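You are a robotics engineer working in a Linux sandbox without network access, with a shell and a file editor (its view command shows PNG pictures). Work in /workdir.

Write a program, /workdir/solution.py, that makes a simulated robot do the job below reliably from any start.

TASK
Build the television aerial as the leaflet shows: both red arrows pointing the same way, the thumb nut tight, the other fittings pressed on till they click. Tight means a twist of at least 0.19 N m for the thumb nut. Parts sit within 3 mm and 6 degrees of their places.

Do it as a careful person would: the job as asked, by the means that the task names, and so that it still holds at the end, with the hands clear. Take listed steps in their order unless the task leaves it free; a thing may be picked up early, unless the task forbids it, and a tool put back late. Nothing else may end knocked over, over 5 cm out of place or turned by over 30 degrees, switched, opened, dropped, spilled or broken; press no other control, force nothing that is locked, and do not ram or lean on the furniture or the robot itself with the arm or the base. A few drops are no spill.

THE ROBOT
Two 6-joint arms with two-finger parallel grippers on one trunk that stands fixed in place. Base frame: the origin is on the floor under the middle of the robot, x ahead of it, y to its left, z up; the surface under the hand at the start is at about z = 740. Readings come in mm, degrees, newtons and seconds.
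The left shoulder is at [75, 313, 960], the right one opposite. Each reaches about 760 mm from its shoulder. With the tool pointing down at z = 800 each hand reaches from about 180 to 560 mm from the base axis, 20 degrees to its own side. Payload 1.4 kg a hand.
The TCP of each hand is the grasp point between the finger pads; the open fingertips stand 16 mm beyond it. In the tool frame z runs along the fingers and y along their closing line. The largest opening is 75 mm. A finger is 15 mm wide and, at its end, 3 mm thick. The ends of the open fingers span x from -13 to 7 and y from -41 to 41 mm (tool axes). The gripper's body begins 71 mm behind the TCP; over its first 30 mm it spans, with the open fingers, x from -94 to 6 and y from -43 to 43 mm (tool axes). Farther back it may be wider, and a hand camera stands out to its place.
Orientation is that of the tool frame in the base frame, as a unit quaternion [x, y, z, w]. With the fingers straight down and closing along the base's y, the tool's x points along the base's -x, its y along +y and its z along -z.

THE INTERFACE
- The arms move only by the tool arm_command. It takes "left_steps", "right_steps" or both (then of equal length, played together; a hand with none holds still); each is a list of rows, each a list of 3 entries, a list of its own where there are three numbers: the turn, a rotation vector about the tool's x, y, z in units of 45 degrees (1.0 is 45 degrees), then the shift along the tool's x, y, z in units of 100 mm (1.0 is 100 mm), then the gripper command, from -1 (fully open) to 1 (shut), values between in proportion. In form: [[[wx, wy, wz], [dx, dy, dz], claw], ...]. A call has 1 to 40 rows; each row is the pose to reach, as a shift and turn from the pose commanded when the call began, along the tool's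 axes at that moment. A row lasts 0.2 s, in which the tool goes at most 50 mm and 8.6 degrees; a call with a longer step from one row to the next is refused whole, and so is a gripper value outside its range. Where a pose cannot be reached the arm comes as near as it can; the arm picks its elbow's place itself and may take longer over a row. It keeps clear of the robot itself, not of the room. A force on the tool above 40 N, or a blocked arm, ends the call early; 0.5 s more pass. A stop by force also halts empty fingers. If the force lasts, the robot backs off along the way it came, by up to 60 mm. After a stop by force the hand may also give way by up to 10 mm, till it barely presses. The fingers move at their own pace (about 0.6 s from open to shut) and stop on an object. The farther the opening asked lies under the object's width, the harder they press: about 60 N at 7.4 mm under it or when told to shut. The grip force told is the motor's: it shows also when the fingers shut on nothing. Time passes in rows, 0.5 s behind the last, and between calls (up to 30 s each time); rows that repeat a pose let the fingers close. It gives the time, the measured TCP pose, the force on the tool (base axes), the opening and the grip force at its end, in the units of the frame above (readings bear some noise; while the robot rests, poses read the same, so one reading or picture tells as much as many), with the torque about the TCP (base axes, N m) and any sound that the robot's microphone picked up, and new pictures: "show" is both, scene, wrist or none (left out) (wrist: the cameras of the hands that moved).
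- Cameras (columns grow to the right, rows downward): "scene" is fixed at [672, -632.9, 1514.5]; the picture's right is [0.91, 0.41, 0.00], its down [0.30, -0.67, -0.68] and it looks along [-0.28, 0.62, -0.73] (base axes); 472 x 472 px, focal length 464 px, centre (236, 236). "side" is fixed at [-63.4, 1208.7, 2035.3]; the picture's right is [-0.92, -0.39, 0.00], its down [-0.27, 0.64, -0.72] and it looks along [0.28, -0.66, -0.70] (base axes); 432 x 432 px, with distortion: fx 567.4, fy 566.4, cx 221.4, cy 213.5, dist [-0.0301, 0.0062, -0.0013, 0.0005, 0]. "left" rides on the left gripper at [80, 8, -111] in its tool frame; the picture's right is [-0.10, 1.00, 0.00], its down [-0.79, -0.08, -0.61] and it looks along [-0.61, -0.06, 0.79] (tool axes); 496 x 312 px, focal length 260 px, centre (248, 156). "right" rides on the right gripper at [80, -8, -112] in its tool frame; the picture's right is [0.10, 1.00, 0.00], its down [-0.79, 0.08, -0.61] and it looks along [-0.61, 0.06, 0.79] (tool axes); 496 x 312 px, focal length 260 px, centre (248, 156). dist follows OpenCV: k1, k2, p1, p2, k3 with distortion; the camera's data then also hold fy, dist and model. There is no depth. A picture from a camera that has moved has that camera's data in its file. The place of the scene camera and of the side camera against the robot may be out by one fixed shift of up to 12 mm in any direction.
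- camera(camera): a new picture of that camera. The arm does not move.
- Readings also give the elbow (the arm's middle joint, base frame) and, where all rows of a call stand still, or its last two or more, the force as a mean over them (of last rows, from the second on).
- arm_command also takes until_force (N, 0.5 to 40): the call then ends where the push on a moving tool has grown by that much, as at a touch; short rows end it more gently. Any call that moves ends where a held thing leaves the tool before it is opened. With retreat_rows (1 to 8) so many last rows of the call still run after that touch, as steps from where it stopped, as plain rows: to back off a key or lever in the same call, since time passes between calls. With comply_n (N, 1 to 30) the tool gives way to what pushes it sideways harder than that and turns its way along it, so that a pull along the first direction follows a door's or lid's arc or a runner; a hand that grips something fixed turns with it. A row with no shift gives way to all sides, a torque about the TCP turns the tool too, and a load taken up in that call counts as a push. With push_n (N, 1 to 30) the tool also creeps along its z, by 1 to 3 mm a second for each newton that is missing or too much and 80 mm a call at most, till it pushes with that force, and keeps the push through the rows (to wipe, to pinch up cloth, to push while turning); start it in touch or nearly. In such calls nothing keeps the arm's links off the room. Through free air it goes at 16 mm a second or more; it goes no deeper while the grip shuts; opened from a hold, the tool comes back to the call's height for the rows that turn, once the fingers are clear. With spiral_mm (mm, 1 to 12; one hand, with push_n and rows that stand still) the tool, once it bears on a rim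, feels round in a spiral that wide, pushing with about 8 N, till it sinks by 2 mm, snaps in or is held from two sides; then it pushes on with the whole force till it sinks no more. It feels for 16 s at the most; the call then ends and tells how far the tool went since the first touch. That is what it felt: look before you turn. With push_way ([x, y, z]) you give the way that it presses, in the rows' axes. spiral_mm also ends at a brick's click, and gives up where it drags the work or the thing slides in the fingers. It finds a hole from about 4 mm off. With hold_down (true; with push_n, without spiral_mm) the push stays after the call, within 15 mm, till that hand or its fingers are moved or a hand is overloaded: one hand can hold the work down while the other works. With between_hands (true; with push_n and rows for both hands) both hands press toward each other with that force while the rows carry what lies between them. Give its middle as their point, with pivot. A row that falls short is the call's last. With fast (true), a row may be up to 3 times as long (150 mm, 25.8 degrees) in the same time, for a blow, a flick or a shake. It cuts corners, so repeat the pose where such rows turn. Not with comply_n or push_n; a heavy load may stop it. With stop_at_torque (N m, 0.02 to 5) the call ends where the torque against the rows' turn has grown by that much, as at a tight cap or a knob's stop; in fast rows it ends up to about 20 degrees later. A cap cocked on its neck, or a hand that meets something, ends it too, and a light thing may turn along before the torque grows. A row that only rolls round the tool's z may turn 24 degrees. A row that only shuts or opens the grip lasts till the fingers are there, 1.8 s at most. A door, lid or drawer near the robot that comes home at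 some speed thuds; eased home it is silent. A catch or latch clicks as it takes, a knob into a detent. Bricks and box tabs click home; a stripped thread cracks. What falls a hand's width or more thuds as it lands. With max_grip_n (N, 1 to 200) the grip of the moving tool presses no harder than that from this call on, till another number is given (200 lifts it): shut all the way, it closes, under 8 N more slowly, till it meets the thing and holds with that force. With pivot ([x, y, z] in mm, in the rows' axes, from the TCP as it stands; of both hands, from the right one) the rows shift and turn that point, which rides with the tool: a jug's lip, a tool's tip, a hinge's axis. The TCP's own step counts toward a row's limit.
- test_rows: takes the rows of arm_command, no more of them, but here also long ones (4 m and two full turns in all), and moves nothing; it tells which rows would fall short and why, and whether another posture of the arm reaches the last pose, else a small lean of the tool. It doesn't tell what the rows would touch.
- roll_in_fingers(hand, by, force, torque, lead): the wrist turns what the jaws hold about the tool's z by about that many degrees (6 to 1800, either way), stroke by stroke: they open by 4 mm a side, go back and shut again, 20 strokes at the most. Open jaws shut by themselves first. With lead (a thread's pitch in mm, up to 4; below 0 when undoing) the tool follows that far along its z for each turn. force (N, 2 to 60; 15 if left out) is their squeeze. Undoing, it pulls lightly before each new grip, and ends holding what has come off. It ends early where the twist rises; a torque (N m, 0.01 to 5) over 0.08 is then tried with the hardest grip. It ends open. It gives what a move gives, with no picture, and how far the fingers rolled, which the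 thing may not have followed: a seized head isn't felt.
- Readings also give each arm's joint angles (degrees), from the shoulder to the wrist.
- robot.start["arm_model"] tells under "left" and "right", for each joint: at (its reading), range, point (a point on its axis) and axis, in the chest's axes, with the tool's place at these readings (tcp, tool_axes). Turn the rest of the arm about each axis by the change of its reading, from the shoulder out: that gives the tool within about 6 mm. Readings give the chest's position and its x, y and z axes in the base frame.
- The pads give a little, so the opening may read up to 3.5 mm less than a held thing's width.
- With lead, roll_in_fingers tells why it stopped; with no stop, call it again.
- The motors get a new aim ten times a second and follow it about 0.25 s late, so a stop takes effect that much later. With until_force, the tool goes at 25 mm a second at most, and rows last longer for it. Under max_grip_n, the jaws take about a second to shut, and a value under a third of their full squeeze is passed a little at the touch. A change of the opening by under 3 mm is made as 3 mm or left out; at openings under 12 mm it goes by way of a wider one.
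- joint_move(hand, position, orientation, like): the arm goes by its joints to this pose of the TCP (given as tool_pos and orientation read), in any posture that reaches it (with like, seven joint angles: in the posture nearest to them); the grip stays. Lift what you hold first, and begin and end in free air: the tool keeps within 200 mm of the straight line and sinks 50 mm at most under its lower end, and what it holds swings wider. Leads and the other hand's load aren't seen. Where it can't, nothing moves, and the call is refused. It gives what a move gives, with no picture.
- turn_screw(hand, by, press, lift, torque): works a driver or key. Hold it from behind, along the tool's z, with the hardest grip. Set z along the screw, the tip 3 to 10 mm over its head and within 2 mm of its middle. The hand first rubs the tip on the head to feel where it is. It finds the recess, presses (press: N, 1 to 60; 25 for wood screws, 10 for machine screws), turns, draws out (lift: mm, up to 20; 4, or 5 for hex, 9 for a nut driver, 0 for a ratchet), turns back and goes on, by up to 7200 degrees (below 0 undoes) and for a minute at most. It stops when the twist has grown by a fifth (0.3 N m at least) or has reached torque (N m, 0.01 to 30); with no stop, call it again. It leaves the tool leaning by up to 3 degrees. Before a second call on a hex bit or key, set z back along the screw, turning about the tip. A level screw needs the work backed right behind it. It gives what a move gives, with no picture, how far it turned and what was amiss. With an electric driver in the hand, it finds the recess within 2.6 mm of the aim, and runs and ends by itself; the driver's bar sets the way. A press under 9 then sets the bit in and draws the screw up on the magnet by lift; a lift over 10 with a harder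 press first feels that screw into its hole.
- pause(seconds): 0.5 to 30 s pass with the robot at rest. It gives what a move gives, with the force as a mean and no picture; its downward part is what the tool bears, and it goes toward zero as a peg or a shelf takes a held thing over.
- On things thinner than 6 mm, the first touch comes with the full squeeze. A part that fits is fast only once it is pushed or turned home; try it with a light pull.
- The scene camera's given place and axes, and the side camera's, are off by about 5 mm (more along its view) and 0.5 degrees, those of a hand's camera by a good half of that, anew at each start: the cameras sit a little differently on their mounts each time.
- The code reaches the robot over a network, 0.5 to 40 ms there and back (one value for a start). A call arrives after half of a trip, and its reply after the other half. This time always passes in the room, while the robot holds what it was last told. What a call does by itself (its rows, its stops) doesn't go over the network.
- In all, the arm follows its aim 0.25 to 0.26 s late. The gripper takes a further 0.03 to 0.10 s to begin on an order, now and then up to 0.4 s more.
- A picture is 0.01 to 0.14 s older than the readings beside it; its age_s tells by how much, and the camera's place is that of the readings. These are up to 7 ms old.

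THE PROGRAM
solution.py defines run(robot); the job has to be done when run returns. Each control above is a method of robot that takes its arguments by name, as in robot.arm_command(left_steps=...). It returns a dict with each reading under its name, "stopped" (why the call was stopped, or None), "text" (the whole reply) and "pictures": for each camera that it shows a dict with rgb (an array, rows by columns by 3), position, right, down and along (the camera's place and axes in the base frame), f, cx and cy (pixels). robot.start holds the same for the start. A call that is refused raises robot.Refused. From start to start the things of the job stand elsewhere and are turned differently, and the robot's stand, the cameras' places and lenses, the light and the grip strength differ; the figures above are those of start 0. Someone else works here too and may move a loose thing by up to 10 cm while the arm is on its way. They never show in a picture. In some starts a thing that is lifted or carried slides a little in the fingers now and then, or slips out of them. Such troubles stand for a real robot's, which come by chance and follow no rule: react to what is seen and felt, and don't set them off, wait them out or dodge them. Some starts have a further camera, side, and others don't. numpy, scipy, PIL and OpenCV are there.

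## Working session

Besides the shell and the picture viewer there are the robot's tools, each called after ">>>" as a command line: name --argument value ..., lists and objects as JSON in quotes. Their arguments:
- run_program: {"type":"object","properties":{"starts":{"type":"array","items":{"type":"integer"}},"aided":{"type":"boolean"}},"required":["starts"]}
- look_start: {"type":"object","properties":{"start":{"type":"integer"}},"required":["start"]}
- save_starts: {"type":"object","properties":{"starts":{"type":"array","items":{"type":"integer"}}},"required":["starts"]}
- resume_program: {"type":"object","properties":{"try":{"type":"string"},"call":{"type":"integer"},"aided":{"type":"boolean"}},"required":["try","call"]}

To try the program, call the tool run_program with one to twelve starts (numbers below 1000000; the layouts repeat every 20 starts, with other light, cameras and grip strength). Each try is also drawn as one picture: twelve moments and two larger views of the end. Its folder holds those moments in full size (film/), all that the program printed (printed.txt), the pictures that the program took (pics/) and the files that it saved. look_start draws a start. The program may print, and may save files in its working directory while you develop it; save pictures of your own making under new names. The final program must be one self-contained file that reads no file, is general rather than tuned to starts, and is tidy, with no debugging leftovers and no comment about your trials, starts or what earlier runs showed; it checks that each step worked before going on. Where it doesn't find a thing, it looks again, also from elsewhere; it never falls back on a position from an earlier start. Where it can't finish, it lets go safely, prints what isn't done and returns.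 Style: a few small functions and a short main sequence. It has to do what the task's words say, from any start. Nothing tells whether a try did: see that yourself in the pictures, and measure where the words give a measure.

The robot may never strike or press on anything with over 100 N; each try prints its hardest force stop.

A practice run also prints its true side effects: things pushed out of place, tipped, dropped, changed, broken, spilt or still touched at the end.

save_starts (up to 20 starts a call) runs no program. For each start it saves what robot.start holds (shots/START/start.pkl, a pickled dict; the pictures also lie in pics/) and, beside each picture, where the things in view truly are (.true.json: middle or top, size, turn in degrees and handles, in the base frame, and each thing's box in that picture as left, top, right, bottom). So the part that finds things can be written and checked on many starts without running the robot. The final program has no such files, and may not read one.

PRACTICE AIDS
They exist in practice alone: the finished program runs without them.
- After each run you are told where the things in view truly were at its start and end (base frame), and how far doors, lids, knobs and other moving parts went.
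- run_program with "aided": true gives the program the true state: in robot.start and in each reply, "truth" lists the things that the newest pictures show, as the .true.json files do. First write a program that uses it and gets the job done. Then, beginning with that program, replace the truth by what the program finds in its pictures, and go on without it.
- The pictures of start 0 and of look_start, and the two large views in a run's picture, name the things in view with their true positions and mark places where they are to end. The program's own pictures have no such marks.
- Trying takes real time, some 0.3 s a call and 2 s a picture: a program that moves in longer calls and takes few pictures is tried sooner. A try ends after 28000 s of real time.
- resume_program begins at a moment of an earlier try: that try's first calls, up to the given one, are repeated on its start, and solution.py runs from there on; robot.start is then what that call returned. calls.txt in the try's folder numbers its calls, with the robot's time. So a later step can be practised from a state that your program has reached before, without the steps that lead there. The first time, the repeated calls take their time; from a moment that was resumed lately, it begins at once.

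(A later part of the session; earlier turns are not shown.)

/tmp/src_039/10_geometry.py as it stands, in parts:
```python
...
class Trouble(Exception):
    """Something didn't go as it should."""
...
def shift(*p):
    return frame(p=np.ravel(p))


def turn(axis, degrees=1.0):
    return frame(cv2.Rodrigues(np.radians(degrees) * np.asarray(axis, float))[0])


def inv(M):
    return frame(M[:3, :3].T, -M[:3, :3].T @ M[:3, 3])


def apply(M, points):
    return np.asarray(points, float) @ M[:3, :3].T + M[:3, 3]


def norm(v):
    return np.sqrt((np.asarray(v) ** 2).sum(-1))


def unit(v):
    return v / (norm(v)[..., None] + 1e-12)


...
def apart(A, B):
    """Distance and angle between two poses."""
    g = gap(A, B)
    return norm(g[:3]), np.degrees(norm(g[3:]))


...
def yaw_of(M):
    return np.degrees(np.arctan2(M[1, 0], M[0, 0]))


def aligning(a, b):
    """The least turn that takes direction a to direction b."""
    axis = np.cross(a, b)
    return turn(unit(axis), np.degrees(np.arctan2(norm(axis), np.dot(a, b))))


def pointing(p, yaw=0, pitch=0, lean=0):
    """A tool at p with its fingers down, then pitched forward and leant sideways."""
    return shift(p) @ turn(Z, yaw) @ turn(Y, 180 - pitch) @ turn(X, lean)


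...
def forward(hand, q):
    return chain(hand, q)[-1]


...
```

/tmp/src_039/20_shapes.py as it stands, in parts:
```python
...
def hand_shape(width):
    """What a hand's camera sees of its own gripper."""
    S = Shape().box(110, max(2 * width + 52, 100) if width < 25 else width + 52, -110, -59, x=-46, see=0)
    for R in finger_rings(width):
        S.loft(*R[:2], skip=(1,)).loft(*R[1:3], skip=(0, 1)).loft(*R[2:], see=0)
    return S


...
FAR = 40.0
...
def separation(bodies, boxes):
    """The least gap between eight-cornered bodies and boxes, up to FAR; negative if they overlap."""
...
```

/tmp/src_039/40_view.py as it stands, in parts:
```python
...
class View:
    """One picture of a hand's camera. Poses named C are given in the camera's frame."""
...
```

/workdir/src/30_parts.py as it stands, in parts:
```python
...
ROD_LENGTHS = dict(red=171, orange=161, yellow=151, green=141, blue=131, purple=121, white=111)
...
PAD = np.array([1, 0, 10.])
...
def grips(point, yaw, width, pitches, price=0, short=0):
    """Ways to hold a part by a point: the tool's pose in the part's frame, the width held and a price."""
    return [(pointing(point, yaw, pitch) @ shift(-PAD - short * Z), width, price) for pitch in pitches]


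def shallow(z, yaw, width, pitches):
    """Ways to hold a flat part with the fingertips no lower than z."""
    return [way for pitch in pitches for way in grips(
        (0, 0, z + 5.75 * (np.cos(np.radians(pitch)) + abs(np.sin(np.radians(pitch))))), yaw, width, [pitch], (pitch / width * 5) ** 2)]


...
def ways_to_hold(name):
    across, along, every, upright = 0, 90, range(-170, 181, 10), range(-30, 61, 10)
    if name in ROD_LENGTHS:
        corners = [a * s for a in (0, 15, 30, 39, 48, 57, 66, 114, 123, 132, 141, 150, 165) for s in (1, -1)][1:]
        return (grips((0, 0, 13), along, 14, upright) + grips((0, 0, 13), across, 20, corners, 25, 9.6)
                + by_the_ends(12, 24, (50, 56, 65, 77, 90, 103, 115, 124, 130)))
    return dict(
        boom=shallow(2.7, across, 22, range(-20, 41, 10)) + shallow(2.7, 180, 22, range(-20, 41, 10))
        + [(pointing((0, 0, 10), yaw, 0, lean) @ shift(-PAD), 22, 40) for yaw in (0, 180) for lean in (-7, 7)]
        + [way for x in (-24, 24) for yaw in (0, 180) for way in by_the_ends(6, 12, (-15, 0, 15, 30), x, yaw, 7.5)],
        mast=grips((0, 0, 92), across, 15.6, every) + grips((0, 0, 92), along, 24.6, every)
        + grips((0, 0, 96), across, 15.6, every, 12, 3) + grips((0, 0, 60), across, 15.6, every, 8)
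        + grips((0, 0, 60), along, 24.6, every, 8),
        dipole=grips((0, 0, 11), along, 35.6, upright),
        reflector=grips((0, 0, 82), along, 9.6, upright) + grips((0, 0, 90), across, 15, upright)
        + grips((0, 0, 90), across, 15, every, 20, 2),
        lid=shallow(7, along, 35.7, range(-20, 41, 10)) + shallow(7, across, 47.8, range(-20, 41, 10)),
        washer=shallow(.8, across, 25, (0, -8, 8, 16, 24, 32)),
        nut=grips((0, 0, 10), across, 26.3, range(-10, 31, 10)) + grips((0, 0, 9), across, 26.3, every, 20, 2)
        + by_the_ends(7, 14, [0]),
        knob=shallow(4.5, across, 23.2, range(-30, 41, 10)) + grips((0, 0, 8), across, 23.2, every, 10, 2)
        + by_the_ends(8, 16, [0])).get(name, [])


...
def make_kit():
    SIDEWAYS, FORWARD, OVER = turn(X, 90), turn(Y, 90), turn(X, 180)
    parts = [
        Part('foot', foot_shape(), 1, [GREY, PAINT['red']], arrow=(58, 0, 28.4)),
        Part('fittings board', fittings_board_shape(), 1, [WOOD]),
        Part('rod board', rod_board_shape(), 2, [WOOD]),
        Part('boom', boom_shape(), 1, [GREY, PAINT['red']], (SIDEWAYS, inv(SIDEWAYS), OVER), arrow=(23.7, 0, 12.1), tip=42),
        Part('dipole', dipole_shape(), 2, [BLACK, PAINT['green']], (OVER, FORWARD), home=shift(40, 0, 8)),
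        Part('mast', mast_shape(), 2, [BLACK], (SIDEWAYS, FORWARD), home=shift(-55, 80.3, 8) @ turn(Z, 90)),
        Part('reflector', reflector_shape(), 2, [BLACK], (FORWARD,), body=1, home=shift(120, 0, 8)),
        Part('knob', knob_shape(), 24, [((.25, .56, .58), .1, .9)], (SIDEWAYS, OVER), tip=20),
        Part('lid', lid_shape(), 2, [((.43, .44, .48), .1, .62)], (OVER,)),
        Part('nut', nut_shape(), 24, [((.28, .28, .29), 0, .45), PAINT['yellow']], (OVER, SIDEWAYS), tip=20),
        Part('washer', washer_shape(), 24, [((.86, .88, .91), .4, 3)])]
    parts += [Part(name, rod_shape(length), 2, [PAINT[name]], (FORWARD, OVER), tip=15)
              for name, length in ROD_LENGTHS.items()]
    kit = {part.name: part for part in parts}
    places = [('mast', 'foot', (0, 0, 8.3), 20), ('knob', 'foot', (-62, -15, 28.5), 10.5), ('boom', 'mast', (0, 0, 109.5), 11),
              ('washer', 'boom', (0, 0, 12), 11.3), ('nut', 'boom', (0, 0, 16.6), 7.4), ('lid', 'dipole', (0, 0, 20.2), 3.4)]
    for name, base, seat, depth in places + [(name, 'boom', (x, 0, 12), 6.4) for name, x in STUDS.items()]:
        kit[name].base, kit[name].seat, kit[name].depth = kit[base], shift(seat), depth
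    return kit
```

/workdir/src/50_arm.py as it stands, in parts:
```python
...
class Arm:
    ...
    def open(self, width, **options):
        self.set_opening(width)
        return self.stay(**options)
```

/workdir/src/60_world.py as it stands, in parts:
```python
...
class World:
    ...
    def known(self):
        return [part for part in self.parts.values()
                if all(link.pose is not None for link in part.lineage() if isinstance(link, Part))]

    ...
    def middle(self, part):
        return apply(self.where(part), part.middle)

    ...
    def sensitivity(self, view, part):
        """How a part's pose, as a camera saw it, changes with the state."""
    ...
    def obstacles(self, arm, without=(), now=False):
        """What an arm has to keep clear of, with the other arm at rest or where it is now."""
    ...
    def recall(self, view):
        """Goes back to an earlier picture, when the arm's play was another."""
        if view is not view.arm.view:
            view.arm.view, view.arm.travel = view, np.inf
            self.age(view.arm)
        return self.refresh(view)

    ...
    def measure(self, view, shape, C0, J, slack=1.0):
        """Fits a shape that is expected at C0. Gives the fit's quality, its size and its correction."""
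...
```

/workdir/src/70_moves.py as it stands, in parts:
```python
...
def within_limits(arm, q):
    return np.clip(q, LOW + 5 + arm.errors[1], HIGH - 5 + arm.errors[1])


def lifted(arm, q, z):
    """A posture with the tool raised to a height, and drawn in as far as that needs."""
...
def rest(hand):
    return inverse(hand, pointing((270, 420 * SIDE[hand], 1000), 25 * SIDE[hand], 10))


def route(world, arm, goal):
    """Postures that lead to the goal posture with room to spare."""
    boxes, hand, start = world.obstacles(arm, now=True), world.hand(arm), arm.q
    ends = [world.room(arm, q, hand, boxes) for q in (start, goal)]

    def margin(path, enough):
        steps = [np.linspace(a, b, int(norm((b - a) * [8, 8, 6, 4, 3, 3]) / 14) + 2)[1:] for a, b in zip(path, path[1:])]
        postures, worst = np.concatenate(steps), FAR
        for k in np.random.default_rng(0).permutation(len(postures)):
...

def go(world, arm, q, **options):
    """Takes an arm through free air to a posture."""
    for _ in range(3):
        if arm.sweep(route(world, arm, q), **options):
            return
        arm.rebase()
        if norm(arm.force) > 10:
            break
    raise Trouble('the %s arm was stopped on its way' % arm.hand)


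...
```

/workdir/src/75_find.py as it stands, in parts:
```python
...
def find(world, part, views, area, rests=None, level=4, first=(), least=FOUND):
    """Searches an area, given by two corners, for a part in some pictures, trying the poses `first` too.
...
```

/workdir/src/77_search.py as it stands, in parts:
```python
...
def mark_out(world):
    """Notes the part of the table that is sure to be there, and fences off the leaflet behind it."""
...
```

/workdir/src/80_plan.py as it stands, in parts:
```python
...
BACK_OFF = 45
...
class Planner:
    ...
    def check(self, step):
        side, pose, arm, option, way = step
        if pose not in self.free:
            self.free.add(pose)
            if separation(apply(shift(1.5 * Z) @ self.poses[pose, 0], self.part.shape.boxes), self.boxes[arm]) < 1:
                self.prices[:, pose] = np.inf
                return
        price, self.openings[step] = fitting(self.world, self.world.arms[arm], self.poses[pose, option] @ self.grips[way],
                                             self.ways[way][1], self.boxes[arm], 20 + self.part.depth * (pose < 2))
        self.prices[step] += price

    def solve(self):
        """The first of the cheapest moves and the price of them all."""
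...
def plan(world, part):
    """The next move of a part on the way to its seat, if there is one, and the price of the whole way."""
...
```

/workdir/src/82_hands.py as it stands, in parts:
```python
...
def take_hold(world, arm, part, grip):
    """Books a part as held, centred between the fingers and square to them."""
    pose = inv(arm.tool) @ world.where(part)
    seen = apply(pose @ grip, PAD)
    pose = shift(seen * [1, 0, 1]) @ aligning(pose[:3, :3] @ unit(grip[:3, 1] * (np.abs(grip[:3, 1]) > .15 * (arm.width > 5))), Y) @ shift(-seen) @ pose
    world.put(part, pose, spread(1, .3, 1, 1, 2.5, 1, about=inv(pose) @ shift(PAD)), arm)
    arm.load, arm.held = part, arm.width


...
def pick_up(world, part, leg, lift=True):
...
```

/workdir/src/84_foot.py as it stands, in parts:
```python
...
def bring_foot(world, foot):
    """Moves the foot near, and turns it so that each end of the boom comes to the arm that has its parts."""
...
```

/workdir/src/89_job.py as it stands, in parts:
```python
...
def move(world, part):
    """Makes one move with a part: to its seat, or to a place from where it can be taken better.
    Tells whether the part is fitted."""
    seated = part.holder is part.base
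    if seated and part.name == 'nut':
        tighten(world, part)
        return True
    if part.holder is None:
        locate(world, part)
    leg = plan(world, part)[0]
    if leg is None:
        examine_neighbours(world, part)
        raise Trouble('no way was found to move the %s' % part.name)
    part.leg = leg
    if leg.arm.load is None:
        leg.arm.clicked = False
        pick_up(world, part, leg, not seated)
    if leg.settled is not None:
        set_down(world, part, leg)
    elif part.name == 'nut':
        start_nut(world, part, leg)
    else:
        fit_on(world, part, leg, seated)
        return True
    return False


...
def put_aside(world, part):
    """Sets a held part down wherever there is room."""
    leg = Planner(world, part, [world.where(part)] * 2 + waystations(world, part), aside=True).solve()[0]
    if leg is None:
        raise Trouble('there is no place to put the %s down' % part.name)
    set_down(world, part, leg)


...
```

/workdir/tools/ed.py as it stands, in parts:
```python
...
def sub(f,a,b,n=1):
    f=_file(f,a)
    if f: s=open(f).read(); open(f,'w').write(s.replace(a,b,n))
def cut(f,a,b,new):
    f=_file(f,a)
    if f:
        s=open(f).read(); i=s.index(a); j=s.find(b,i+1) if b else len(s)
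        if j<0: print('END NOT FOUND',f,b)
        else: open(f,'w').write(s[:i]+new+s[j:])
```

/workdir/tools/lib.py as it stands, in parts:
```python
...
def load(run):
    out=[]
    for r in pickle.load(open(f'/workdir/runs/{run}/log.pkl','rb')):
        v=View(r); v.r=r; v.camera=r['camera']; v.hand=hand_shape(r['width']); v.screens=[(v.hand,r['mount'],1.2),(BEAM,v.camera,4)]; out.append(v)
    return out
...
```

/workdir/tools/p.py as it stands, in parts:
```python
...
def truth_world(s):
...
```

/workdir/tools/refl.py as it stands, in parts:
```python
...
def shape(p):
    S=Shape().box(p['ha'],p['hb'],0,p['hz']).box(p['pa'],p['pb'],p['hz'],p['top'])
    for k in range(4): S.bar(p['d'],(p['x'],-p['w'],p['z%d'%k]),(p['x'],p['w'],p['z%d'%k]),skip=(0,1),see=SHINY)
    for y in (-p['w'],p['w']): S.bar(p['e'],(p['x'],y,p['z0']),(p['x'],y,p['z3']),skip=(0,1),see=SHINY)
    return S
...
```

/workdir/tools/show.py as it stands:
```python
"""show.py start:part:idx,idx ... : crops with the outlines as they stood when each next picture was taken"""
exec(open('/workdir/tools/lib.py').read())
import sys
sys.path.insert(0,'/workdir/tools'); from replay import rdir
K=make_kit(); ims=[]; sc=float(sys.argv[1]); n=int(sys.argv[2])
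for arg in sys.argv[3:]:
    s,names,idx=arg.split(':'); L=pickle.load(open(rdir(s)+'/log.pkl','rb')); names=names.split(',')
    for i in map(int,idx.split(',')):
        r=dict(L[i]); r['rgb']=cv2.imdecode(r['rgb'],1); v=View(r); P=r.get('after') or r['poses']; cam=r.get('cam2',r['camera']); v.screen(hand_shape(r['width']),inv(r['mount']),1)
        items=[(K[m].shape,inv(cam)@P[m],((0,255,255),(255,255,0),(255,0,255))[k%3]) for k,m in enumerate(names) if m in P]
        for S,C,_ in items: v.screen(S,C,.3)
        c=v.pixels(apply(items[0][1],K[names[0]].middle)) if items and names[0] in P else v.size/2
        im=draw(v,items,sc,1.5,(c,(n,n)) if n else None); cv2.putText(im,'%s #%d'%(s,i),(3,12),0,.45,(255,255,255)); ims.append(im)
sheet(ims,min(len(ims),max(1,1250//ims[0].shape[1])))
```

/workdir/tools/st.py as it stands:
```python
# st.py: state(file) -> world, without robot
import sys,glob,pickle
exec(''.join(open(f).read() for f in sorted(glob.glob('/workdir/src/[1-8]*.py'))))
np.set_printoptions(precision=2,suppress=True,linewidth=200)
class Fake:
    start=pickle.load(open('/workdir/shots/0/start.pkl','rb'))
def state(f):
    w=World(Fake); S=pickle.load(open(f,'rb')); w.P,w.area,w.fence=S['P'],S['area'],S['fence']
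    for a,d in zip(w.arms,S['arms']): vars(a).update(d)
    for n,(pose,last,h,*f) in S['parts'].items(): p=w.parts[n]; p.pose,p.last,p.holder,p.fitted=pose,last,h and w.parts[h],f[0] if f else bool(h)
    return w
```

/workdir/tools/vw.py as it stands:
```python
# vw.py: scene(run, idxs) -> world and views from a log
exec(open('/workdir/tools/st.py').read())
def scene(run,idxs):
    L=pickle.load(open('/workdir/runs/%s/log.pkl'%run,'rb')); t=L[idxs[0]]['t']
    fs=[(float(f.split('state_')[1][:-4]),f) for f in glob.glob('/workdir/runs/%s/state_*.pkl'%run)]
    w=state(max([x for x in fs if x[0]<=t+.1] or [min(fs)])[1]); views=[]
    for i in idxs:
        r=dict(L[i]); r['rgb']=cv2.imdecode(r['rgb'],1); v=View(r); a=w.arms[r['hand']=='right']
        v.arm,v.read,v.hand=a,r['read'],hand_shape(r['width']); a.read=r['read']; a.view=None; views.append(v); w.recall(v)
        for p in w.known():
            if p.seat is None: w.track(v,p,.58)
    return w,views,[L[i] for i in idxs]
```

```bash
cd /workdir && python - <<'E'
exec(open('/workdir/tools/ed.py').read())
cut('70','def route(world, arm, goal):','def go(world','''def stride(a, b):
    """Roughly how far the hand goes between two postures."""
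    return norm((b - a) * [8, 8, 6, 4, 3, 3])


def on_the_way(a, b):
    return np.linspace(a, b, int(stride(a, b) / 14) + 2)[1:]


def explore(arm, start, goal, clear):
    """A way through clear postures, if one is found by growing a tree from each end, at random and toward the other."""
    rng, trees = np.random.default_rng(0), ([[start]], [[goal]])
    for k in range(600):
        aim = within_limits(arm, rng.normal(trees[k % 2][rng.integers(len(trees[k % 2]))][-1], rng.choice([4, 15, 30])))
        for tree in trees[::(-1) ** k]:
            path = min(tree, key=lambda path: stride(path[-1], aim))
            postures = list(itertools.takewhile(clear, on_the_way(path[-1], aim)))
            if not postures:
                break
            tree.append(path + postures[-1:])
            aim = postures[-1]
        if stride(trees[0][-1][-1], trees[1][-1][-1]) < 1:
            path = trees[0][-1] + trees[1][-1][-2::-1]
            for n in range(len(path) - 2, 0, -1):
                if all(map(clear, on_the_way(path[n - 1], path[n + 1]))):
                    del path[n]
            return path
    return None


def route(world, arm, goal):
    """Postures that lead to the goal posture with room to spare."""
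    boxes, hand, start = world.obstacles(arm, now=True), world.hand(arm), arm.q
    ends = [world.room(arm, q, hand, boxes) for q in (start, goal)]

    def spare(q, wanted):
        room = world.room(arm, q, hand, boxes)
        need = min(wanted, ends[0] - 1 + stride(q, start) / 9, ends[1] - 1 + stride(q, goal) / 9)
        return min(room - need, 100 * (room - min(*ends, 6) + 1.5))

    def margin(path, enough):
        worst = FAR
        for q in np.random.default_rng(0).permutation(np.concatenate([on_the_way(a, b) for a, b in zip(path, path[1:])])):
            worst = min(worst, spare(q, 24))
            if worst < enough:
                break
        return worst

    heights = [forward(arm.hand, q)[2, 3] for q in (start, goal)]
    paths, detours = [[start, goal]], []
    for z in sorted([min(heights) + 30, *(max(heights) + np.array([0, 35, 70, 110, 160, 220]))]):
        up, down = lifted(arm, start, z), lifted(arm, goal, z)
        paths += [[start, up, goal], [start, down, goal], [start, up, down, goal]]
        detours.append([start, up, rest(arm.hand), down, goal])
    best, chosen = -25, None
    for path in paths + detours:
        value = margin(path, best)
        if value > best:
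            best, chosen = value, path
        if best >= 0:
            break
    if best < -12:
        chosen = explore(arm, start, goal, lambda q: spare(q, 16) > -2) or chosen or explore(arm, start, goal, lambda q: spare(q, 8) > -2)
    if chosen is None:
        raise Trouble('no free way for the %s arm' % arm.hand)
    return [q for k, q in enumerate(chosen) if k == 0 or np.abs(q - chosen[k - 1]).max() > .3 or k == len(chosen) - 1]


''')
sub('80','''            if separation(apply(shift(1.5 * Z) @ self.poses[pose, 0], self.part.shape.boxes), self.boxes[arm]) < 1:
''','''            if any(separation(apply(self.poses[pose, 0], self.part.shape.boxes) + up * Z, self.boxes[arm]) < need
                   for up, need in ((1.5, 1), (25, 6), (55, 10))):
''')
sub('89','''        raise Trouble('there is no place to put the %s down' % part.name)
''','''        raise Trouble('there is no place to put the %s down' % part.name)
    part.leg = leg
''')
sub('89','''        pick_up(world, part, leg, not seated)
''','''        pick_up(world, part, leg, not seated)
        if not seated and apart(inv(part.pose), leg.grip)[1] > 6:
            leg = part.leg = plan(world, part)[0] or leg
''')
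sub('82','''    seen = apply(pose @ grip, PAD)
    pose = shift(seen * [1, 0, 1]) @ aligning(pose[:3, :3] @ unit(grip[:3, 1] * (np.abs(grip[:3, 1]) > .15 * (arm.width > 5))), Y) @ shift(-seen) @ pose
''','''    seen, across = apply(pose @ grip, PAD), grip[:3, 1] * [1, 1, arm.width < 5 or abs(grip[2, 1]) > .5]
    pose = shift(seen * [1, 0, 1]) @ aligning(pose[:3, :3] @ unit(across), Y) @ shift(-seen) @ pose
''')
sub('30','''[(pointing((0, 0, 10), yaw, 0, lean) @ shift(-PAD), 22, 40) for yaw in (0, 180) for lean in (-7, 7)]''',
'''[(pointing((0, 0, 9.3 + abs(lean) / 10), yaw, pitch, lean) @ shift(-PAD), 22, 20 + 3 * abs(lean))
           for yaw in (0, 180) for pitch in (0, 12) for lean in (-14, -7, 7, 14)]''')
sub('30','''        lid=shallow(7, along, 35.7, range(-20, 41, 10)) + shallow(7, across, 47.8, range(-20, 41, 10)),''',
'''        lid=shallow(7, along, 35.7, range(-20, 41, 10)) + shallow(7, across, 47.8, range(-20, 41, 10))
        + grips((0, 0, 9), along, 35.7, every, 30) + grips((0, 0, 9), across, 47.8, every, 30),''')
sub('30','''[((.43, .44, .48), .1, .62)], (OVER,)),''','''[((.43, .44, .48), .1, .62)], (OVER, SIDEWAYS, FORWARD)),''')
E
cat tools/ed.py; cat tools/fall.py; sed -n 1,58p src/10_geometry.py; sed -n 95,125p src/20_shapes.py
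```

```text
import glob as _G
def _file(f,a):
    fs=[f] if f.endswith('.py') else _G.glob('/workdir/src/%s*.py'%f)+sorted(_G.glob('/workdir/src/*.py'))
    for g in fs:
        if a in open(g).read(): return g
    print('NOT FOUND',f,repr(a[:70]))
def sub(f,a,b,n=1):
    f=_file(f,a)
    if f: s=open(f).read(); open(f,'w').write(s.replace(a,b,n))
def cut(f,a,b,new):
    f=_file(f,a)
    if f:
        s=open(f).read(); i=s.index(a); j=s.find(b,i+1) if b else len(s)
        if j<0: print('END NOT FOUND',f,b)
        else: open(f,'w').write(s[:i]+new+s[j:])
# fall.py starts... : planner on random fallen poses
exec(open('/workdir/tools/p.py').read().split("if __name__")[0])
import os
ONLY=os.environ.get('ONLY','').split(); N=int(os.environ.get('N',2))
def world_at(s):
    global out
    out=[]; w,th=truth_world(s); K=w.parts; f='/tmp/foot_%d.pkl'%(s%20)
    for n in ['mast','foot','knob','boom','washer','nut','dipole','reflector','lid',*ROD_LENGTHS]:
        p=K[n]
        if n=='foot':
            if os.path.exists(f): p.pose=pickle.load(open(f,'rb'))
            else: bring_foot(w,p); pickle.dump(p.pose,open(f,'wb'))
            continue
        if p.pose is not None: yield w,p
        p.pose,p.holder,p.fitted=p.seat,p.base,True
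def fallen(w,p,rest,rng):
    a,b=p.pose[:3,3],(w.where(p.base)@p.seat)[:3,3]; boxes=w.obstacles(w.arms[0],[p])
    for _ in range(200):
        xy=(a+(b-a)*rng.random()+rng.normal(0,25,3))*[1,1,0]; xy[2]=w.ground(xy)
        M=shift(xy)@turn(Z,rng.uniform(0,360))@rest
        if separation(apply(shift(1.5*Z)@M,p.shape.boxes),boxes)>0: return M
if __name__=='__main__':
  for s in map(int,sys.argv[1:]):
    for w,p in world_at(s):
        if ONLY and p.name not in ONLY: continue
        home=p.pose
        for k,rest_ in enumerate(p.rests):
            for i in range(N):
                p.pose=home; M=fallen(w,p,rest_,np.random.default_rng([s,p.state,k,i]))
                if M is None: continue
                p.pose=M; t0=time.time(); leg,price=plan(w,p)
                print(s,p.name,k,i,'FAIL' if leg is None else 'ok',round(min(price,9999)),'%.0fs'%(time.time()-t0),M[:3,3].round(),round(yaw_of(M@inv(rest_))),flush=True)
        p.pose=home
"""Builds the set-top aerial with two arms, guided by the cameras on the hands.

Lengths are in mm, angles in degrees, poses are 4 x 4 matrices in the base frame.
"""
import itertools

import cv2
import numpy as np

TABLE = 740.0
BOARD = 748.0
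X, Y, Z = np.eye(3)


class Trouble(Exception):
    """Something didn't go as it should."""


class Astray(Trouble):
    """A part is no longer where it was thought to be."""

    def __init__(self, part, how="isn't where it was"):
        super().__init__('the %s %s' % (part.name, how))
        self.part = part


# ---------------------------------------------------------------- poses

def frame(R=np.eye(3), p=(0, 0, 0)):
    M = np.eye(4)
    M[:3, :3], M[:3, 3] = R, p
    return M


def shift(*p):
    return frame(p=np.ravel(p))


def turn(axis, degrees=1.0):
    return frame(cv2.Rodrigues(np.radians(degrees) * np.asarray(axis, float))[0])


def inv(M):
    return frame(M[:3, :3].T, -M[:3, :3].T @ M[:3, 3])


def apply(M, points):
    return np.asarray(points, float) @ M[:3, :3].T + M[:3, 3]


def norm(v):
    return np.sqrt((np.asarray(v) ** 2).sum(-1))


def unit(v):
    return v / (norm(v)[..., None] + 1e-12)


WRIST = cuboid((-100, -32, -30), (32, 32, 104))
FOREARM = cuboid((-92, -35, 0), (-28, 35, 270))
UPPER_ARM = cuboid((-50, -55, 0), (50, 55, 264))
POST = cuboid((-60, -60, -110), (60, 60, 55))
FAR = 40.0


def as_boxes(bodies):
    """Middles, axes and half sizes of cuboids given by their corners."""
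    spans = (bodies[:, [0, 0, 4]] - bodies[:, [1, 3, 0]]) / 2
    return bodies.mean(1), unit(spans).transpose(0, 2, 1), norm(spans)


def separation(bodies, boxes):
    """The least gap between eight-cornered bodies and boxes, up to FAR; negative if they overlap."""
    middle, axes, half = boxes
    V = (bodies[:, None] - middle[:, None]) @ axes
    rough = np.maximum(V.min(2) - half, -half - V.max(2)).max(-1)
    i, j = np.nonzero(rough < FAR)
    if not len(i):
        return FAR
    V = V[i, j]
    E = V[:, [1, 3, 4, 5, 6, 7]] - V[:, [0, 0, 0, 1, 2, 3]]
    A = np.concatenate([np.cross(E[:, [0, 0, 1, 0, 1]], E[:, [1, 2, 3, 4, 5]]),
                        np.cross(E[:, :, None], np.eye(3)).reshape(-1, 18, 3)], 1)
    size = norm(A)
    D, extent = A @ V.transpose(0, 2, 1), (np.abs(A) * half[j, None]).sum(-1)
    fine = np.where(size > 1e-3, (np.maximum(D.min(2), -D.max(2)) - extent) / (size + 1e-9), -1e3)
    return min(FAR, np.maximum(rough[i, j], fine.max(1)).min())
```

```bash
cd /workdir && cat > tools/pr.py <<'E'
# pr.py starts...: dry run with routes and noise in the places
exec(open('/workdir/tools/p.py').read().split("if __name__")[0])
import os
_ex=explore; EX=[]
def explore(*a):
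    t=time.time(); r=_ex(*a); EX.append('[x%s %.0fs]'%(r and len(r),time.time()-t)); return r
def dry(w,p,rng=None):
    txt=''
    for k in range(5):
        leg=plan(w,p)[0]
        if not leg: return txt+'FAIL'
        a=leg.arm; sl=lambda M:np.degrees(np.arccos(-(M@leg.grip)[2,2]))
        for b in w.arms:
            if b is not a: b.read=rest(b.hand)
        txt+='%s%d>%d%s'%(a.hand[0].upper(),sl(p.pose),sl(leg.target),'y' if leg.width==20 else '')
        try:
            a.width=leg.openings[0]; route(w,a,a.solve(p.pose@leg.grip@shift(0,0,-BACK_OFF)))
            a.read=a.solve(p.pose@leg.grip); a.width=leg.width; take_hold(w,a,p,leg.grip); a.read=a.solve(shift(0,0,22+p.depth)@a.tool); p.leg=leg
            if apart(inv(p.pose),leg.grip)[1]>6: l2=plan(w,p)[0]; txt+='~' if l2 else '~NONE'; leg=l2 or leg
            G=leg.target@inv(p.pose); route(w,a,a.solve(shift(0,0,25 if leg.settled is not None else p.depth+22)@G))
            a.read=a.solve(G@shift(0,0,-BACK_OFF)); a.width=leg.openings[1]
        except Trouble as e: txt+='NOWAY'
        txt+=''.join(EX); EX.clear(); a.load=p.holder=None
        if leg.settled is None: return txt
        p.pose=leg.settled; txt+='(%d,%d)'%tuple(p.pose[:2,3])
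    return txt+'LOOP'
if __name__=='__main__':
  for s in map(int,sys.argv[1:]):
    w,th=truth_world(20+s%20); K=w.parts; out=[]; t0=time.time(); rng=np.random.default_rng(s); common=rng.normal(0,3.5,3)*[1,1,0]
    for p in w.known(): p.pose=shift(common+rng.normal(0,1,3)*[1,1,0])@p.pose@turn(Z,rng.normal(0,.7))
    mark_out(w)
    for n in ['mast','foot','knob','boom','washer','nut','dipole','reflector','lid',*ROD_LENGTHS]:
        p=K[n]; t1=time.time()
        if n=='foot': bring_foot(w,p); p.pose=shift(rng.normal(0,4,3)*[1,1,0])@p.pose@turn(Z,rng.normal(0,1.5)); out.append('%ds'%(time.time()-t1)); continue
        if p.pose is None: continue
        txt=dry(w,p); p.pose,p.holder,p.fitted=p.seat,p.base,True
        if '(' in txt or '[' in txt or 'FAIL' in txt or 'NO' in txt or '~' in txt: out.append(n[:3]+':'+txt)
    print(s,'%ds'%(time.time()-t0),*out,flush=True)
E
time ./par tools/pr.py 3 4 8 9 10 18 19 39 38 59 2>&1 | cut -c1-400
```

```text
3 44s L10(370,-5,53) 27s yel:L0>0(302,191)L41>33y(290,379)L10>10
8 63s L0(320,25,90) 34s kno:R21>19(269,-121)L0>0 boo:R13>13~ whi:L2>50y(425,406)L0>0
10 39s R0(360,-20,54) 19s whi:L22>24y(384,342)L42>48y
19 73s L0(360,-20,54) 44s kno:R18>30(260,-433)R0>0 boo:L7>7~ blu:L24>23y(272,298)L33>42y(396,214)L10>10 pur:L0>0(384,226)L32>42y(388,310)L10>10
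38 26s L10(360,-20,54) 13s
4 51s L0(360,85,-294) 30s lid:R10>10[x4 0s] red:L24>50y(307,479)L10>10 yel:L33>42y(259,171)L0>0 gre:L24>50y(279,455)L0>0 whi:L24>24y(309,440)L42>48y
9 47s L0(360,-20,54) 22s ora:L15>42y(316,227)R32>42y(388,-336)R0>0 blu:L33>42y(380,219)L10>10 pur:L42>33y(384,303)L10>10
18 32s L10(350,25,66) 16s boo:L7>7~
39 74s L0(360,-20,54) 46s kno:R18>30(272,-156)R0>0 boo:L7>7~ blu:L24>23y(272,299)L33>42y(408,323)L10>10 pur:L0>0(380,211)L41>33y(380,223)L10>10
59 53s L0(360,-20,54) 37s kno:R18>30(311,-438)R0>0 boo:L14>14~ blu:L24>23y(271,305)L33>42y(403,329)L10>10 pur:L0>0(379,205)L41>33y(379,217)L10>10
real	4m23.594s
user	8m21.201s
sys	0m3.908s
```

```bash
cd /workdir && cat > /tmp/t.py <<'E'
exec(open('/workdir/tools/vw.py').read())
import time
for i in range(96,112):
    w,views,R=scene('044_start36',[i]); p=w.parts['lid']; spot=np.array([412,-291]); t=time.time()
    f=find(w,p,views,(spot-135,spot+135),least=.3)
    print(i,views[0].camera[:3,3].round(),f and ('q%.2f lead%.2f'%(f.quality,f.lead),w.middle(p).round(),p.pose[2,:3].round(2),round(yaw_of(p.pose))),'%.1fs'%(time.time()-t))
E
python /tmp/t.py; python tools/show.py 0.6 0 044_start36:lid:96,97,98,99 2>&1 | tail -3
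```

```text
96 [ 412. -423.  983.] ('q0.56 lead1.89', array([ 379., -285.,  772.]), array([-0.,  1.,  0.]), -42) 0.6s
97 [ 285. -257.  982.] ('q0.43 lead2.41', array([ 379., -286.,  772.]), array([0.  , 1.  , 0.01]), -40) 0.5s
98 [ 356. -291.  943.] None 0.5s
99 [ 214. -291. 1009.] ('q0.65 lead3.98', array([ 379., -286.,  772.]), array([0., 1., 0.]), -41) 0.3s
100 [ 297. -355.  982.] ('q0.61 lead2.56', array([ 568., -395.,  758.]), array([-1.,  0.,  0.]), -167) 0.3s
101 [ 428. -458.  882.] ('q0.40 lead1.26', array([ 538., -392.,  759.]), array([-0.93,  0.37,  0.  ]), 112) 0.5s
102 [ 399. -600.  840.] ('q0.41 lead29.62', array([ 556., -378.,  747.]), array([-0.23, -0.2 , -0.95]), 68) 0.4s
103 [ 412. -394.  886.] ('q0.47 lead1.08', array([ 368., -240.,  751.]), array([-0.04, -0.26, -0.96]), 22) 0.6s
104 [ 378. -515.  942.] ('q0.73 lead1.22', array([ 381., -303.,  772.]), array([-0.,  1., -0.]), 54) 0.5s
105 [ 502. -516.  843.] None 0.1s
106 [ 547. -404.  846.] None 0.1s
107 [ 542. -166. 1016.] ('q0.71 lead1.30', array([ 377., -286.,  770.]), array([ 0.05,  0.96, -0.28]), 137) 0.6s
108 [ 284. -421. 1017.] ('q0.73 lead2.13', array([ 379., -285.,  772.]), array([-0.,  1., -0.]), -41) 0.3s
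109 [ 387. -272.  942.] ('q0.57 lead1.78', array([ 379., -285.,  772.]), array([0., 1., 0.]), -42) 0.7s
110 [ 295. -180.  888.] ('q0.47 lead1.41', array([ 403., -304.,  765.]), array([-0.84,  0.53, -0.12]), 133) 0.8s
111 [ 283. -163. 1017.] ('q0.46 lead1.25', array([ 380., -280.,  772.]), array([-0.,  1.,  0.]), 151) 0.6s
```

View /workdir/v/a.png

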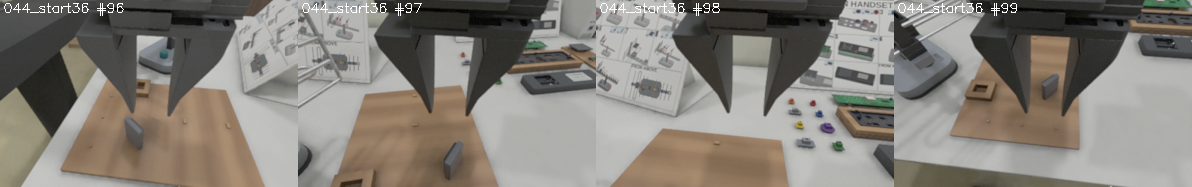

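```bash
cd /workdir && grep -n "\.last\|shadow" src/*.py | cut -c1-210; ./seg 35 "SAVED foot" "SAVED boom" 150 | grep -v "see #\|load #" | tail -22; ./seg 37 "SAVED knob" "SAVED boom" 150
```

```text
src/30_parts.py:178:        self.pose = self.holder = self.state = self.last = self.shadow = self.leg = None
src/60_world.py:60:            part.last = self.middle(part)
src/60_world.py:61:            part.shadow = None if part.holder else cuboid(corners.min(0) - (90, 90, 0), corners.max(0) + (90, 90, 0))
src/60_world.py:124:        bodies += [[part.shadow] for part in self.parts.values() if part.sought and part.pose is None and part.shadow is not None]
src/77_search.py:64:            part.last = np.r_[area.mean(0), BOARD]
src/77_search.py:108:    last = np.array([430, 0, TABLE]) if part.last is None else part.last
 261.8 ! right None ['heard: snap'] False [2.7 2.8 12 ] 22.5
 263.1 pressed True [1.07 0.07 -0.01 0.67 -0.29 0 ]
 263.1 entered [1.07 0.07 -0.01 0.67 -0.29 0 ] [0.1 0 1.5]
 266.0 confirm True #42 foot0.86 knob0.87 [-0.01 -0.09 0.52 -0.17 0.27 0 ]
 266.0 SITS knob(493 -48 777 y81 t1) T(492 -51 776 y-46 t0 z768) [-0.01 -0.09 0.52 -0.17 0.27 0 ]
 274.2 examine True boom(362 18 750 y-94 t0) T(362 15 749 y-94 t0 z740) #44 q0.71 lead1.89 odds0.0 n2
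 274.2 plan boom left final 22 [38 38] [-44 60 68 58 5 50] [-29 55 50 69 -2 -110] cpu0.1
 292.0 hold 21.6 [0.3 -0.1 2 ] [-0.31 -1.52 -2.37 -7 0.1 -0.01]
 294.7 TROUBLE the boom has shifted too far in the fingers boom(359 21 774 y-94 t5) T(359 17 773 y-94 t3 z762)
 314.1 examine True boom(406 181 749 y0 t0) T(404 176 749 y0 t0 z740) #49 q0.75 lead1.74 odds0.0 n1
 314.1 plan boom left final 22 [38 38] [-14 47 94 38 6 -14] [-29 55 50 70 -2 -110] cpu0.5
 324.0 hold 21.9 [0.3 0.6 1.1] [0.28 -1.41 -1.49 -7 0.01 -0 ]
 326.7 TROUBLE the boom has shifted too far in the fingers boom(402 181 778 y0 t4) T(402 177 777 y0 t3 z765)
 348.7 examine True boom(388 128 749 y30 t0) T(387 123 749 y30 t0 z740) #55 q0.75 lead1.45 odds0.0 n2
 348.7 plan boom right final 22 [38 38] [56 54 81 18 13 23] [33 47 65 48 -22 -44] cpu0.1
 366.3 hold 21.4 [0.4 -0.6 1 ] [-1.21 -0 -1.48 -0 0.48 -0 ]
 381.4 above [0.54 0.52 -0.02 0.13 -0.01 -0.18] [-0.06 -0.04 0.07 -0.01 0 -0.29]
 384.1 above [-0.49 0.23 0.52 0.06 0.25 0.01] [-0.03 -0.13 0.41 -0.51 -0.14 0.04]
 392.3 pressed False [0.89 -0.76 -0.13 0.15 -0.35 0.18]
 392.3 entered [0.89 -0.76 -0.13 0.15 -0.35 0.18] [0.7 -0.1 0.1]
 394.9 confirm True #62 foot0.86 mast0.62 boom0.74 [0.03 -0.1 0.31 -0.17 -0.36 0.39]
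 394.9 SITS boom(490 19 868 y82 t1) T(487 15 868 y82 t0 z858) [0.03 -0.1 0.31 -0.17 -0.36 0.39]
 209.1 examine True boom(301 -44 749 y-87 t0) T(313 -39 749 y-91 t0 z740) #35 q0.65 lead2.73 odds0.0 n1
 209.1 plan boom left final 22 [38 38] [-57 65 58 61 6 30] [-36 48 64 62 -1 -102] cpu0.1
 220.6 see #36 foot0.09 boom0.56
 222.3 TROUBLE the boom isn't where it was boom(299 -45 749 y-87 t3) T(313 -39 749 y-91 t0 z740)
 228.7 examine True boom(296 -34 749 y-87 t3) T(313 -39 749 y-91 t0 z740) #38 q0.74 lead1.46 odds0.0 n1
 228.7 plan boom left ('stage' array([343 85 740]) np.float64(1.0)) 22 [38 38] [-56 50 87 36 8 31] [-38 39 108 29 -9 -67] cpu0.6
 233.7 see #39 foot0.23 boom0.66
 235.2 see #40 foot0.27 boom0.52
 239.3 hold 21.5 [0.2 0.3 1.5] [-0.17 -0 0.17 -0 0.04 0 ]
 241.7 load #41 foot0.25 boom0.73 [-1.14 0.48 -2.25 2.11 -1.3 0.15] 21.5
 249.3 load #42 foot0.47 boom0.66 [-1.1 0.42 -2.35 1.76 -1.15 0.16] 21.5
 265.4 examine True boom(340 81 745 y30 t6) T(354 85 749 y27 t0 z740) #44 q0.63 lead1.53 odds0.0 n2
 265.4 plan boom left ('stage' array([343 85 740]) np.float64(1.0)) 22 [38 38] [-34 44 100 38 1 -64] [-35 47 93 47 -3 -65] cpu0.8
 273.0 see #45 foot0.58 boom0.61
 274.6 see #46 foot0.40 boom0.57
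 278.3 hold 21.5 [-1.1 1.3 1.5] [0.23 1.21 0.14 7 0.22 0.01]
 280.8 load #47 foot0.57 boom0.40 [-0.29 -0.48 -0.47 -2.85 0.02 -0.16] 21.5
 282.7 load #48 foot0.61 boom0.63 [-0.23 -0.61 -0.53 -3.62 0.02 -0.14] 21.5
 299.6 examine True boom(347 84 748 y30 t4) T(361 87 749 y27 t0 z740) #50 q0.62 lead2.21 odds0.0 n2
 299.6 plan boom right final 22 [38 38] [57 64 57 54 6 26] [42 52 54 66 -4 -23] cpu0.1
 312.7 see #51 foot0.67 boom0.63
 314.4 see #52 foot0.59 boom0.64
 318.1 hold 21.5 [-0.3 -0.1 2.8] [0.44 -0 -2.42 -0 0.16 -0 ]
 320.8 load #53 foot0.64 boom0.65 [-0.23 0.01 -0.36 0.86 -1.01 0 ] 21.5
 324.2 load #54 foot0.76 mast0.66 boom0.64 [-0.49 0.09 -0.15 1.23 -0.71 -0 ] 21.5 E[0.9 0.3 1.5]
 326.4 load #55 foot0.77 boom0.63 [-0.58 0.17 -0.12 1.56 -0.73 -0.03] 21.5 E[1.8 1.3 0.3]
 330.1 above [0.02 0.52 -1.08 0.11 0.08 -0.01] [-0.03 -0.1 -0.07 0.05 0.06 -0.05]
 331.4 load #56 foot0.76 boom0.64 [-0.61 0.23 -0.1 1.71 -0.78 -0.02] 21.5 E[2  1.1 0.6]
 335.9 above [-0.9 0.08 -1.57 0.1 0.06 -0.03] [0.06 0.17 -0.66 0.39 0.07 0.02]
 344.3 pressed False [1.04 0.9 2.33 -0.24 0.06 0.14]
 344.3 entered [1.04 0.9 2.33 -0.24 0.06 0.14] [-3.7 -3.2 -1.1]
 347.1 confirm True #57 foot0.74 mast0.63 boom0.72 [0.11 -0.14 0.88 0.22 -0.11 0.1 ]
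 347.1 SITS boom(439 1 866 y66 t1) T(452 -2 868 y62 t0 z858) [0.11 -0.14 0.88 0.22 -0.11 0.1 ]
```

```bash
cd /workdir && ./seg 37 "examine" "SAVED knob" 150 | head -50; python tools/show.py 0.8 0 044_start37:boom,foot,mast:35,36,37,38,39,44 2>&1 | tail -3
```

```text
 63.7 examine True mast(384 -297 815 y94 t1) T(380 -298 815 y-90 t0 z748) #14 q0.68 lead9.00 odds0.0 n1
 63.7 plan mast right final 24.6 [40.6 40.6] [4 24 108 50 -0 0] [28 52 59 69 0 59] cpu0.2
 67.3 see #15 foot0.66 mast0.68
 68.8 see #16 foot0.66 mast0.72
 72.5 hold 24.1 [0.3 -0.6 0.5] [0 1.64 -0.39 0.08 -0 0 ]
 75.3 load #17 foot0.66 mast0.48 [0.24 -2.09 0.61 -1.24 -0.1 -0.42] 24.1
 78.7 load #18 foot0.80 mast0.69 [0.35 -1.88 0.82 -1.15 -0.17 -0.08] 24.1 E[0.7 -0.5 -1.2]
 80.5 load #19 foot0.84 mast0.64 [0.43 -1.79 0.98 -1.14 -0.23 0.06] 24.1 E[0.4 -0.7 -0.4]
 85.1 above [-0.91 1.04 0.43 0.11 0.21 -0.07] [-0.05 -0.01 0.09 -0.31 -0.01 -0.12]
 97.0 ! right None ['heard: snap'] False [0 0.1 16.5] 24.1
 98.3 pressed True [-1.01 -0.86 -0.7 -0.46 0.11 -0.04]
 98.3 entered [-1.01 -0.86 -0.7 -0.46 0.11 -0.04] [-2.4 -1.4 -0.3]
 101.4 confirm True #20 foot0.80 mast0.73 [0.01 -0.14 -0.68 -0.16 -0.03 -0 ]
 101.4 SITS mast(470 -72 814 y-122 t1) T(478 -79 815 y-126 t0 z748) [0.01 -0.14 -0.68 -0.16 -0.03 -0 ]
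 101.4 place [469.02 -72.47 -121.83] [440 -5 66] cpu10
 117.1 see #21 foot0.72 mast0.69
 118.5 see #22 foot0.70 mast0.73
 138.0 see #23 foot0.80 mast0.77
 138.0 slid right [469.02 -72.47 -121.83] [460 -45 -245.39] slant10 foot(455 -42 759 y114 t0) T(467 -47 759 y110 t0 z740)
 143.2 see #24 foot0.86 mast0.79
 144.7 see #25 foot0.86 mast0.80
 160.1 see #26 foot0.88 mast0.76
 160.1 slid right [455.42 -41.42 114.14] [440 -5 66] slant10 foot(437 0 760 y66 t0) T(451 -5 759 y62 t0 z740)
 165.7 examine True knob(312 -294 756 y0 t0) T(308 -288 756 y116 t0 z748) #27 q0.89 lead2.53 odds1.5 n1
 165.7 plan knob right final 23.2 [39.2 39.2] [5 22 133 24 0 5] [31 45 87 48 -0 85] cpu0.1
 169.1 see #28 foot0.66 knob0.71
 170.5 see #29 foot0.63 knob0.83
 174.2 hold 22.2 [-0.4 -0.3 0.8] [-0.44 0 0.7 0 -0.24 0 ]
 176.9 load #30 foot0.64 knob0.83 [0.1 -0.1 0.4 -0.64 2.5 -0.01] 22.2
 180.4 load #31 foot0.81 knob0.77 [0.13 -0.07 0.32 -0.43 2.3 -0.01] 22.2 E[5.4 -1.7 -1 ]
 182.0 load #32 foot0.89 knob0.70 [0.16 -0.02 0.41 -0.23 1.93 0 ] 22.2 E[4.7 -1.2 -1.2]
 183.5 above [-0.41 0.3 0.97 0.06 0 -0.08] [-0.05 0.11 0.05 -0.11 0.01 -0.13]
 188.9 pressed False [0.54 -0.85 0.44 -0.87 -0.28 -0 ]
 188.9 entered [0.54 -0.85 0.44 -0.87 -0.28 -0 ] [-2.7 -1.8 0.5]
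 191.8 confirm True #33 foot0.87 knob0.87 [-0.13 0.11 1.66 -0.18 0.04 0 ]
 194.2 see #34 foot0.87 knob0.90
 203.4 ! right None ['heard: snap'] False [0.2 0 16.7] 0.0
 204.7 pressed True None
 206.6 tamped True [-0.12 0.09 0 -0.17 0.12 0 ] T(435 -67 776 y62 t0 z768)
 206.6 SITS knob(424 -64 776 y66 t0) T(435 -67 776 y62 t0 z768) [-0.12 0.09 0 -0.17 0.12 0 ]
```

View /workdir/v/a.png

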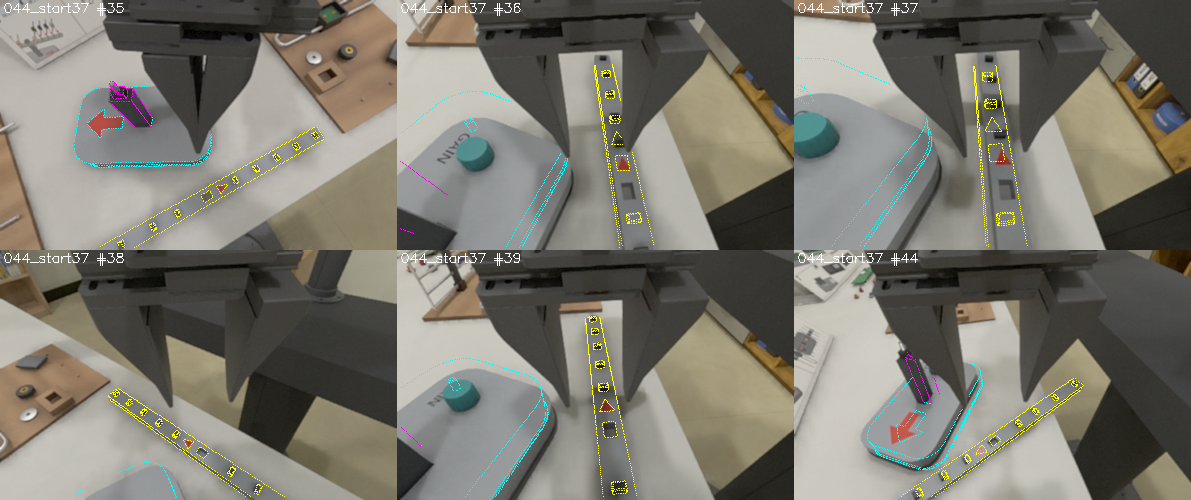

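```bash
cd /workdir && cat > /tmp/t.py <<'E'
exec(open('/workdir/tools/vw.py').read())
run='044_start37'
L=pickle.load(open('/workdir/runs/%s/log.pkl'%run,'rb'))
fs=sorted((float(f.split('state_')[1][:-4]),f) for f in glob.glob('/workdir/runs/%s/state_*.pkl'%run))
for t,f in [fs[0],fs[3],fs[-1]]:
    w=state(f); print(t)
    for a in w.arms: k=a.state; print('  ',a.hand,a.errors[1],a.errors[2],a.errors[3],a.origin,'sd',np.sqrt(np.diag(w.P)[k+6:k+12]),np.sqrt(np.diag(w.P)[k+24:k+27]))
    print('  ',[(n,w.parts[n].pose[:3,3].round(),round(yaw_of(w.parts[n].pose),1)) for n in ('foot','rod board','fittings board')])
w=state(fs[3][1])
for i in (36,39):
    r=dict(L[i]); r['rgb']=cv2.imdecode(r['rgb'],1); v=View(r); a=w.arms[r['hand']=='right']; v.arm,v.read,v.hand=a,r['read'],hand_shape(r['width']); a.read=r['read']; a.view=None; w.recall(v)
    for n in ('foot','boom'):
        p=w.parts[n]; J=w.sensitivity(v,p); print(i,n,np.sqrt(np.diag(J@w.P@J.T))*[1,1,1,57,57,57],[np.round(w.measure(v,p.shape,inv(v.camera)@p.pose,J,s)[:2],2) for s in (1,2,4,8)])
E
python /tmp/t.py; python tools/show.py 0.6 0 044_start37:foot,boom,"rod board":1,2,3,4,5,6 2>&1 | tail -3
```

```text
31.6
   left [-4.34  2.23  0.16 -3.39 -0.36 -0.45] [ 0.    0.3   0.11  1.45 -0.2  -0.  ] [ 0.16  0.09 -0.19 -0.06  0.47 -0.48] [-4.6 27.2 10.8] sd [0.33 0.47 0.79 0.82 0.15 0.25] [3.18 2.5  4.21]
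   right [4.3  0.11 0.55 3.5  1.94 0.43] [0.   0.2  0.1  0.59 1.5  0.  ] [-0.01 -0.02  0.12 -0.03 -0.2  -0.07] [ 23.65 -16.9    3.43] sd [0.29 0.33 0.68 0.72 0.08 0.11] [1.67 2.06 3.43]
   [('foot', array([468., -73., 740.]), np.float64(-121.9)), ('rod board', array([486., 289., 740.]), np.float64(5.8)), ('fittings board', array([ 444., -375.,  740.]), np.float64(3.5))]
206.6
   left [-4.33  2.28  0.08 -3.4  -0.43 -0.48] [ 0.    0.29  0.11  1.47 -0.25 -0.  ] [ 0.18  0.08 -0.18 -0.06  0.49 -0.47] [-4.86 27.89 11.34] sd [0.32 0.47 0.78 0.82 0.14 0.25] [2.97 2.35 4.16]
   right [4.44 0.31 0.38 3.56 1.89 0.43] [0.   0.09 0.12 0.58 1.39 0.  ] [-0.2  -0.08 -0.06 -0.25 -0.16 -0.16] [ 22.53 -18.68   3.7 ] sd [0.26 0.23 0.23 0.24 0.06 0.1 ] [1.31 1.81 1.23]
   [('foot', array([436.,  -1., 739.]), np.float64(65.8)), ('rod board', array([487., 291., 740.]), np.float64(5.8)), ('fittings board', array([ 445., -375.,  740.]), np.float64(3.7))]
1855.3
   left [-0.61  1.47 -1.46 -0.63 -1.99  4.17] [ 0.    0.01  0.13  0.95 -0.05 -0.  ] [-0.19 -0.01 -0.06  0.13  0.42 -0.1 ] [-15.06   0.44   6.7 ] sd [0.11 0.21 0.2  0.16 0.05 0.09] [0.82 0.81 0.9 ]
   right [3.51 0.19 0.53 3.64 1.73 0.24] [ 0.    0.08  0.12  0.59  0.97 -0.  ] [ 0.06  0.25 -0.08 -0.27  0.06  0.01] [ 21.85 -14.28   4.4 ] sd [0.1  0.13 0.12 0.12 0.03 0.08] [0.81 0.75 0.67]
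   [('foot', array([442.,  -3., 739.]), np.float64(64.4)), ('rod board', array([485., 296., 740.]), np.float64(5.2)), ('fittings board', array([ 442., -376.,  741.]), np.float64(2.8))]
36 foot [1.96 2.3  2.09 0.31 0.24 0.46] [array([  0.09, 207.  ]), array([  0.1, 207. ]), array([  0.69, 225.  ]), array([  0.69, 224.  ])]
36 boom [1.9  2.09 1.77 0.35 0.31 0.34] [array([  0.23, 474.  ]), array([  0.05, 352.  ]), array([  0.74, 421.  ]), array([  0.73, 424.  ])]
39 foot [2.13 2.54 1.88 0.32 0.24 0.46] [array([  0.08, 223.  ]), array([  0.29, 248.  ]), array([  0.65, 262.  ]), array([  0.34, 278.  ])]
39 boom [2.24 2.16 1.54 0.35 0.33 0.34] [array([  0.22, 414.  ]), array([  0.08, 247.  ]), array([  0.61, 593.  ]), array([  0.6, 477. ])]
```

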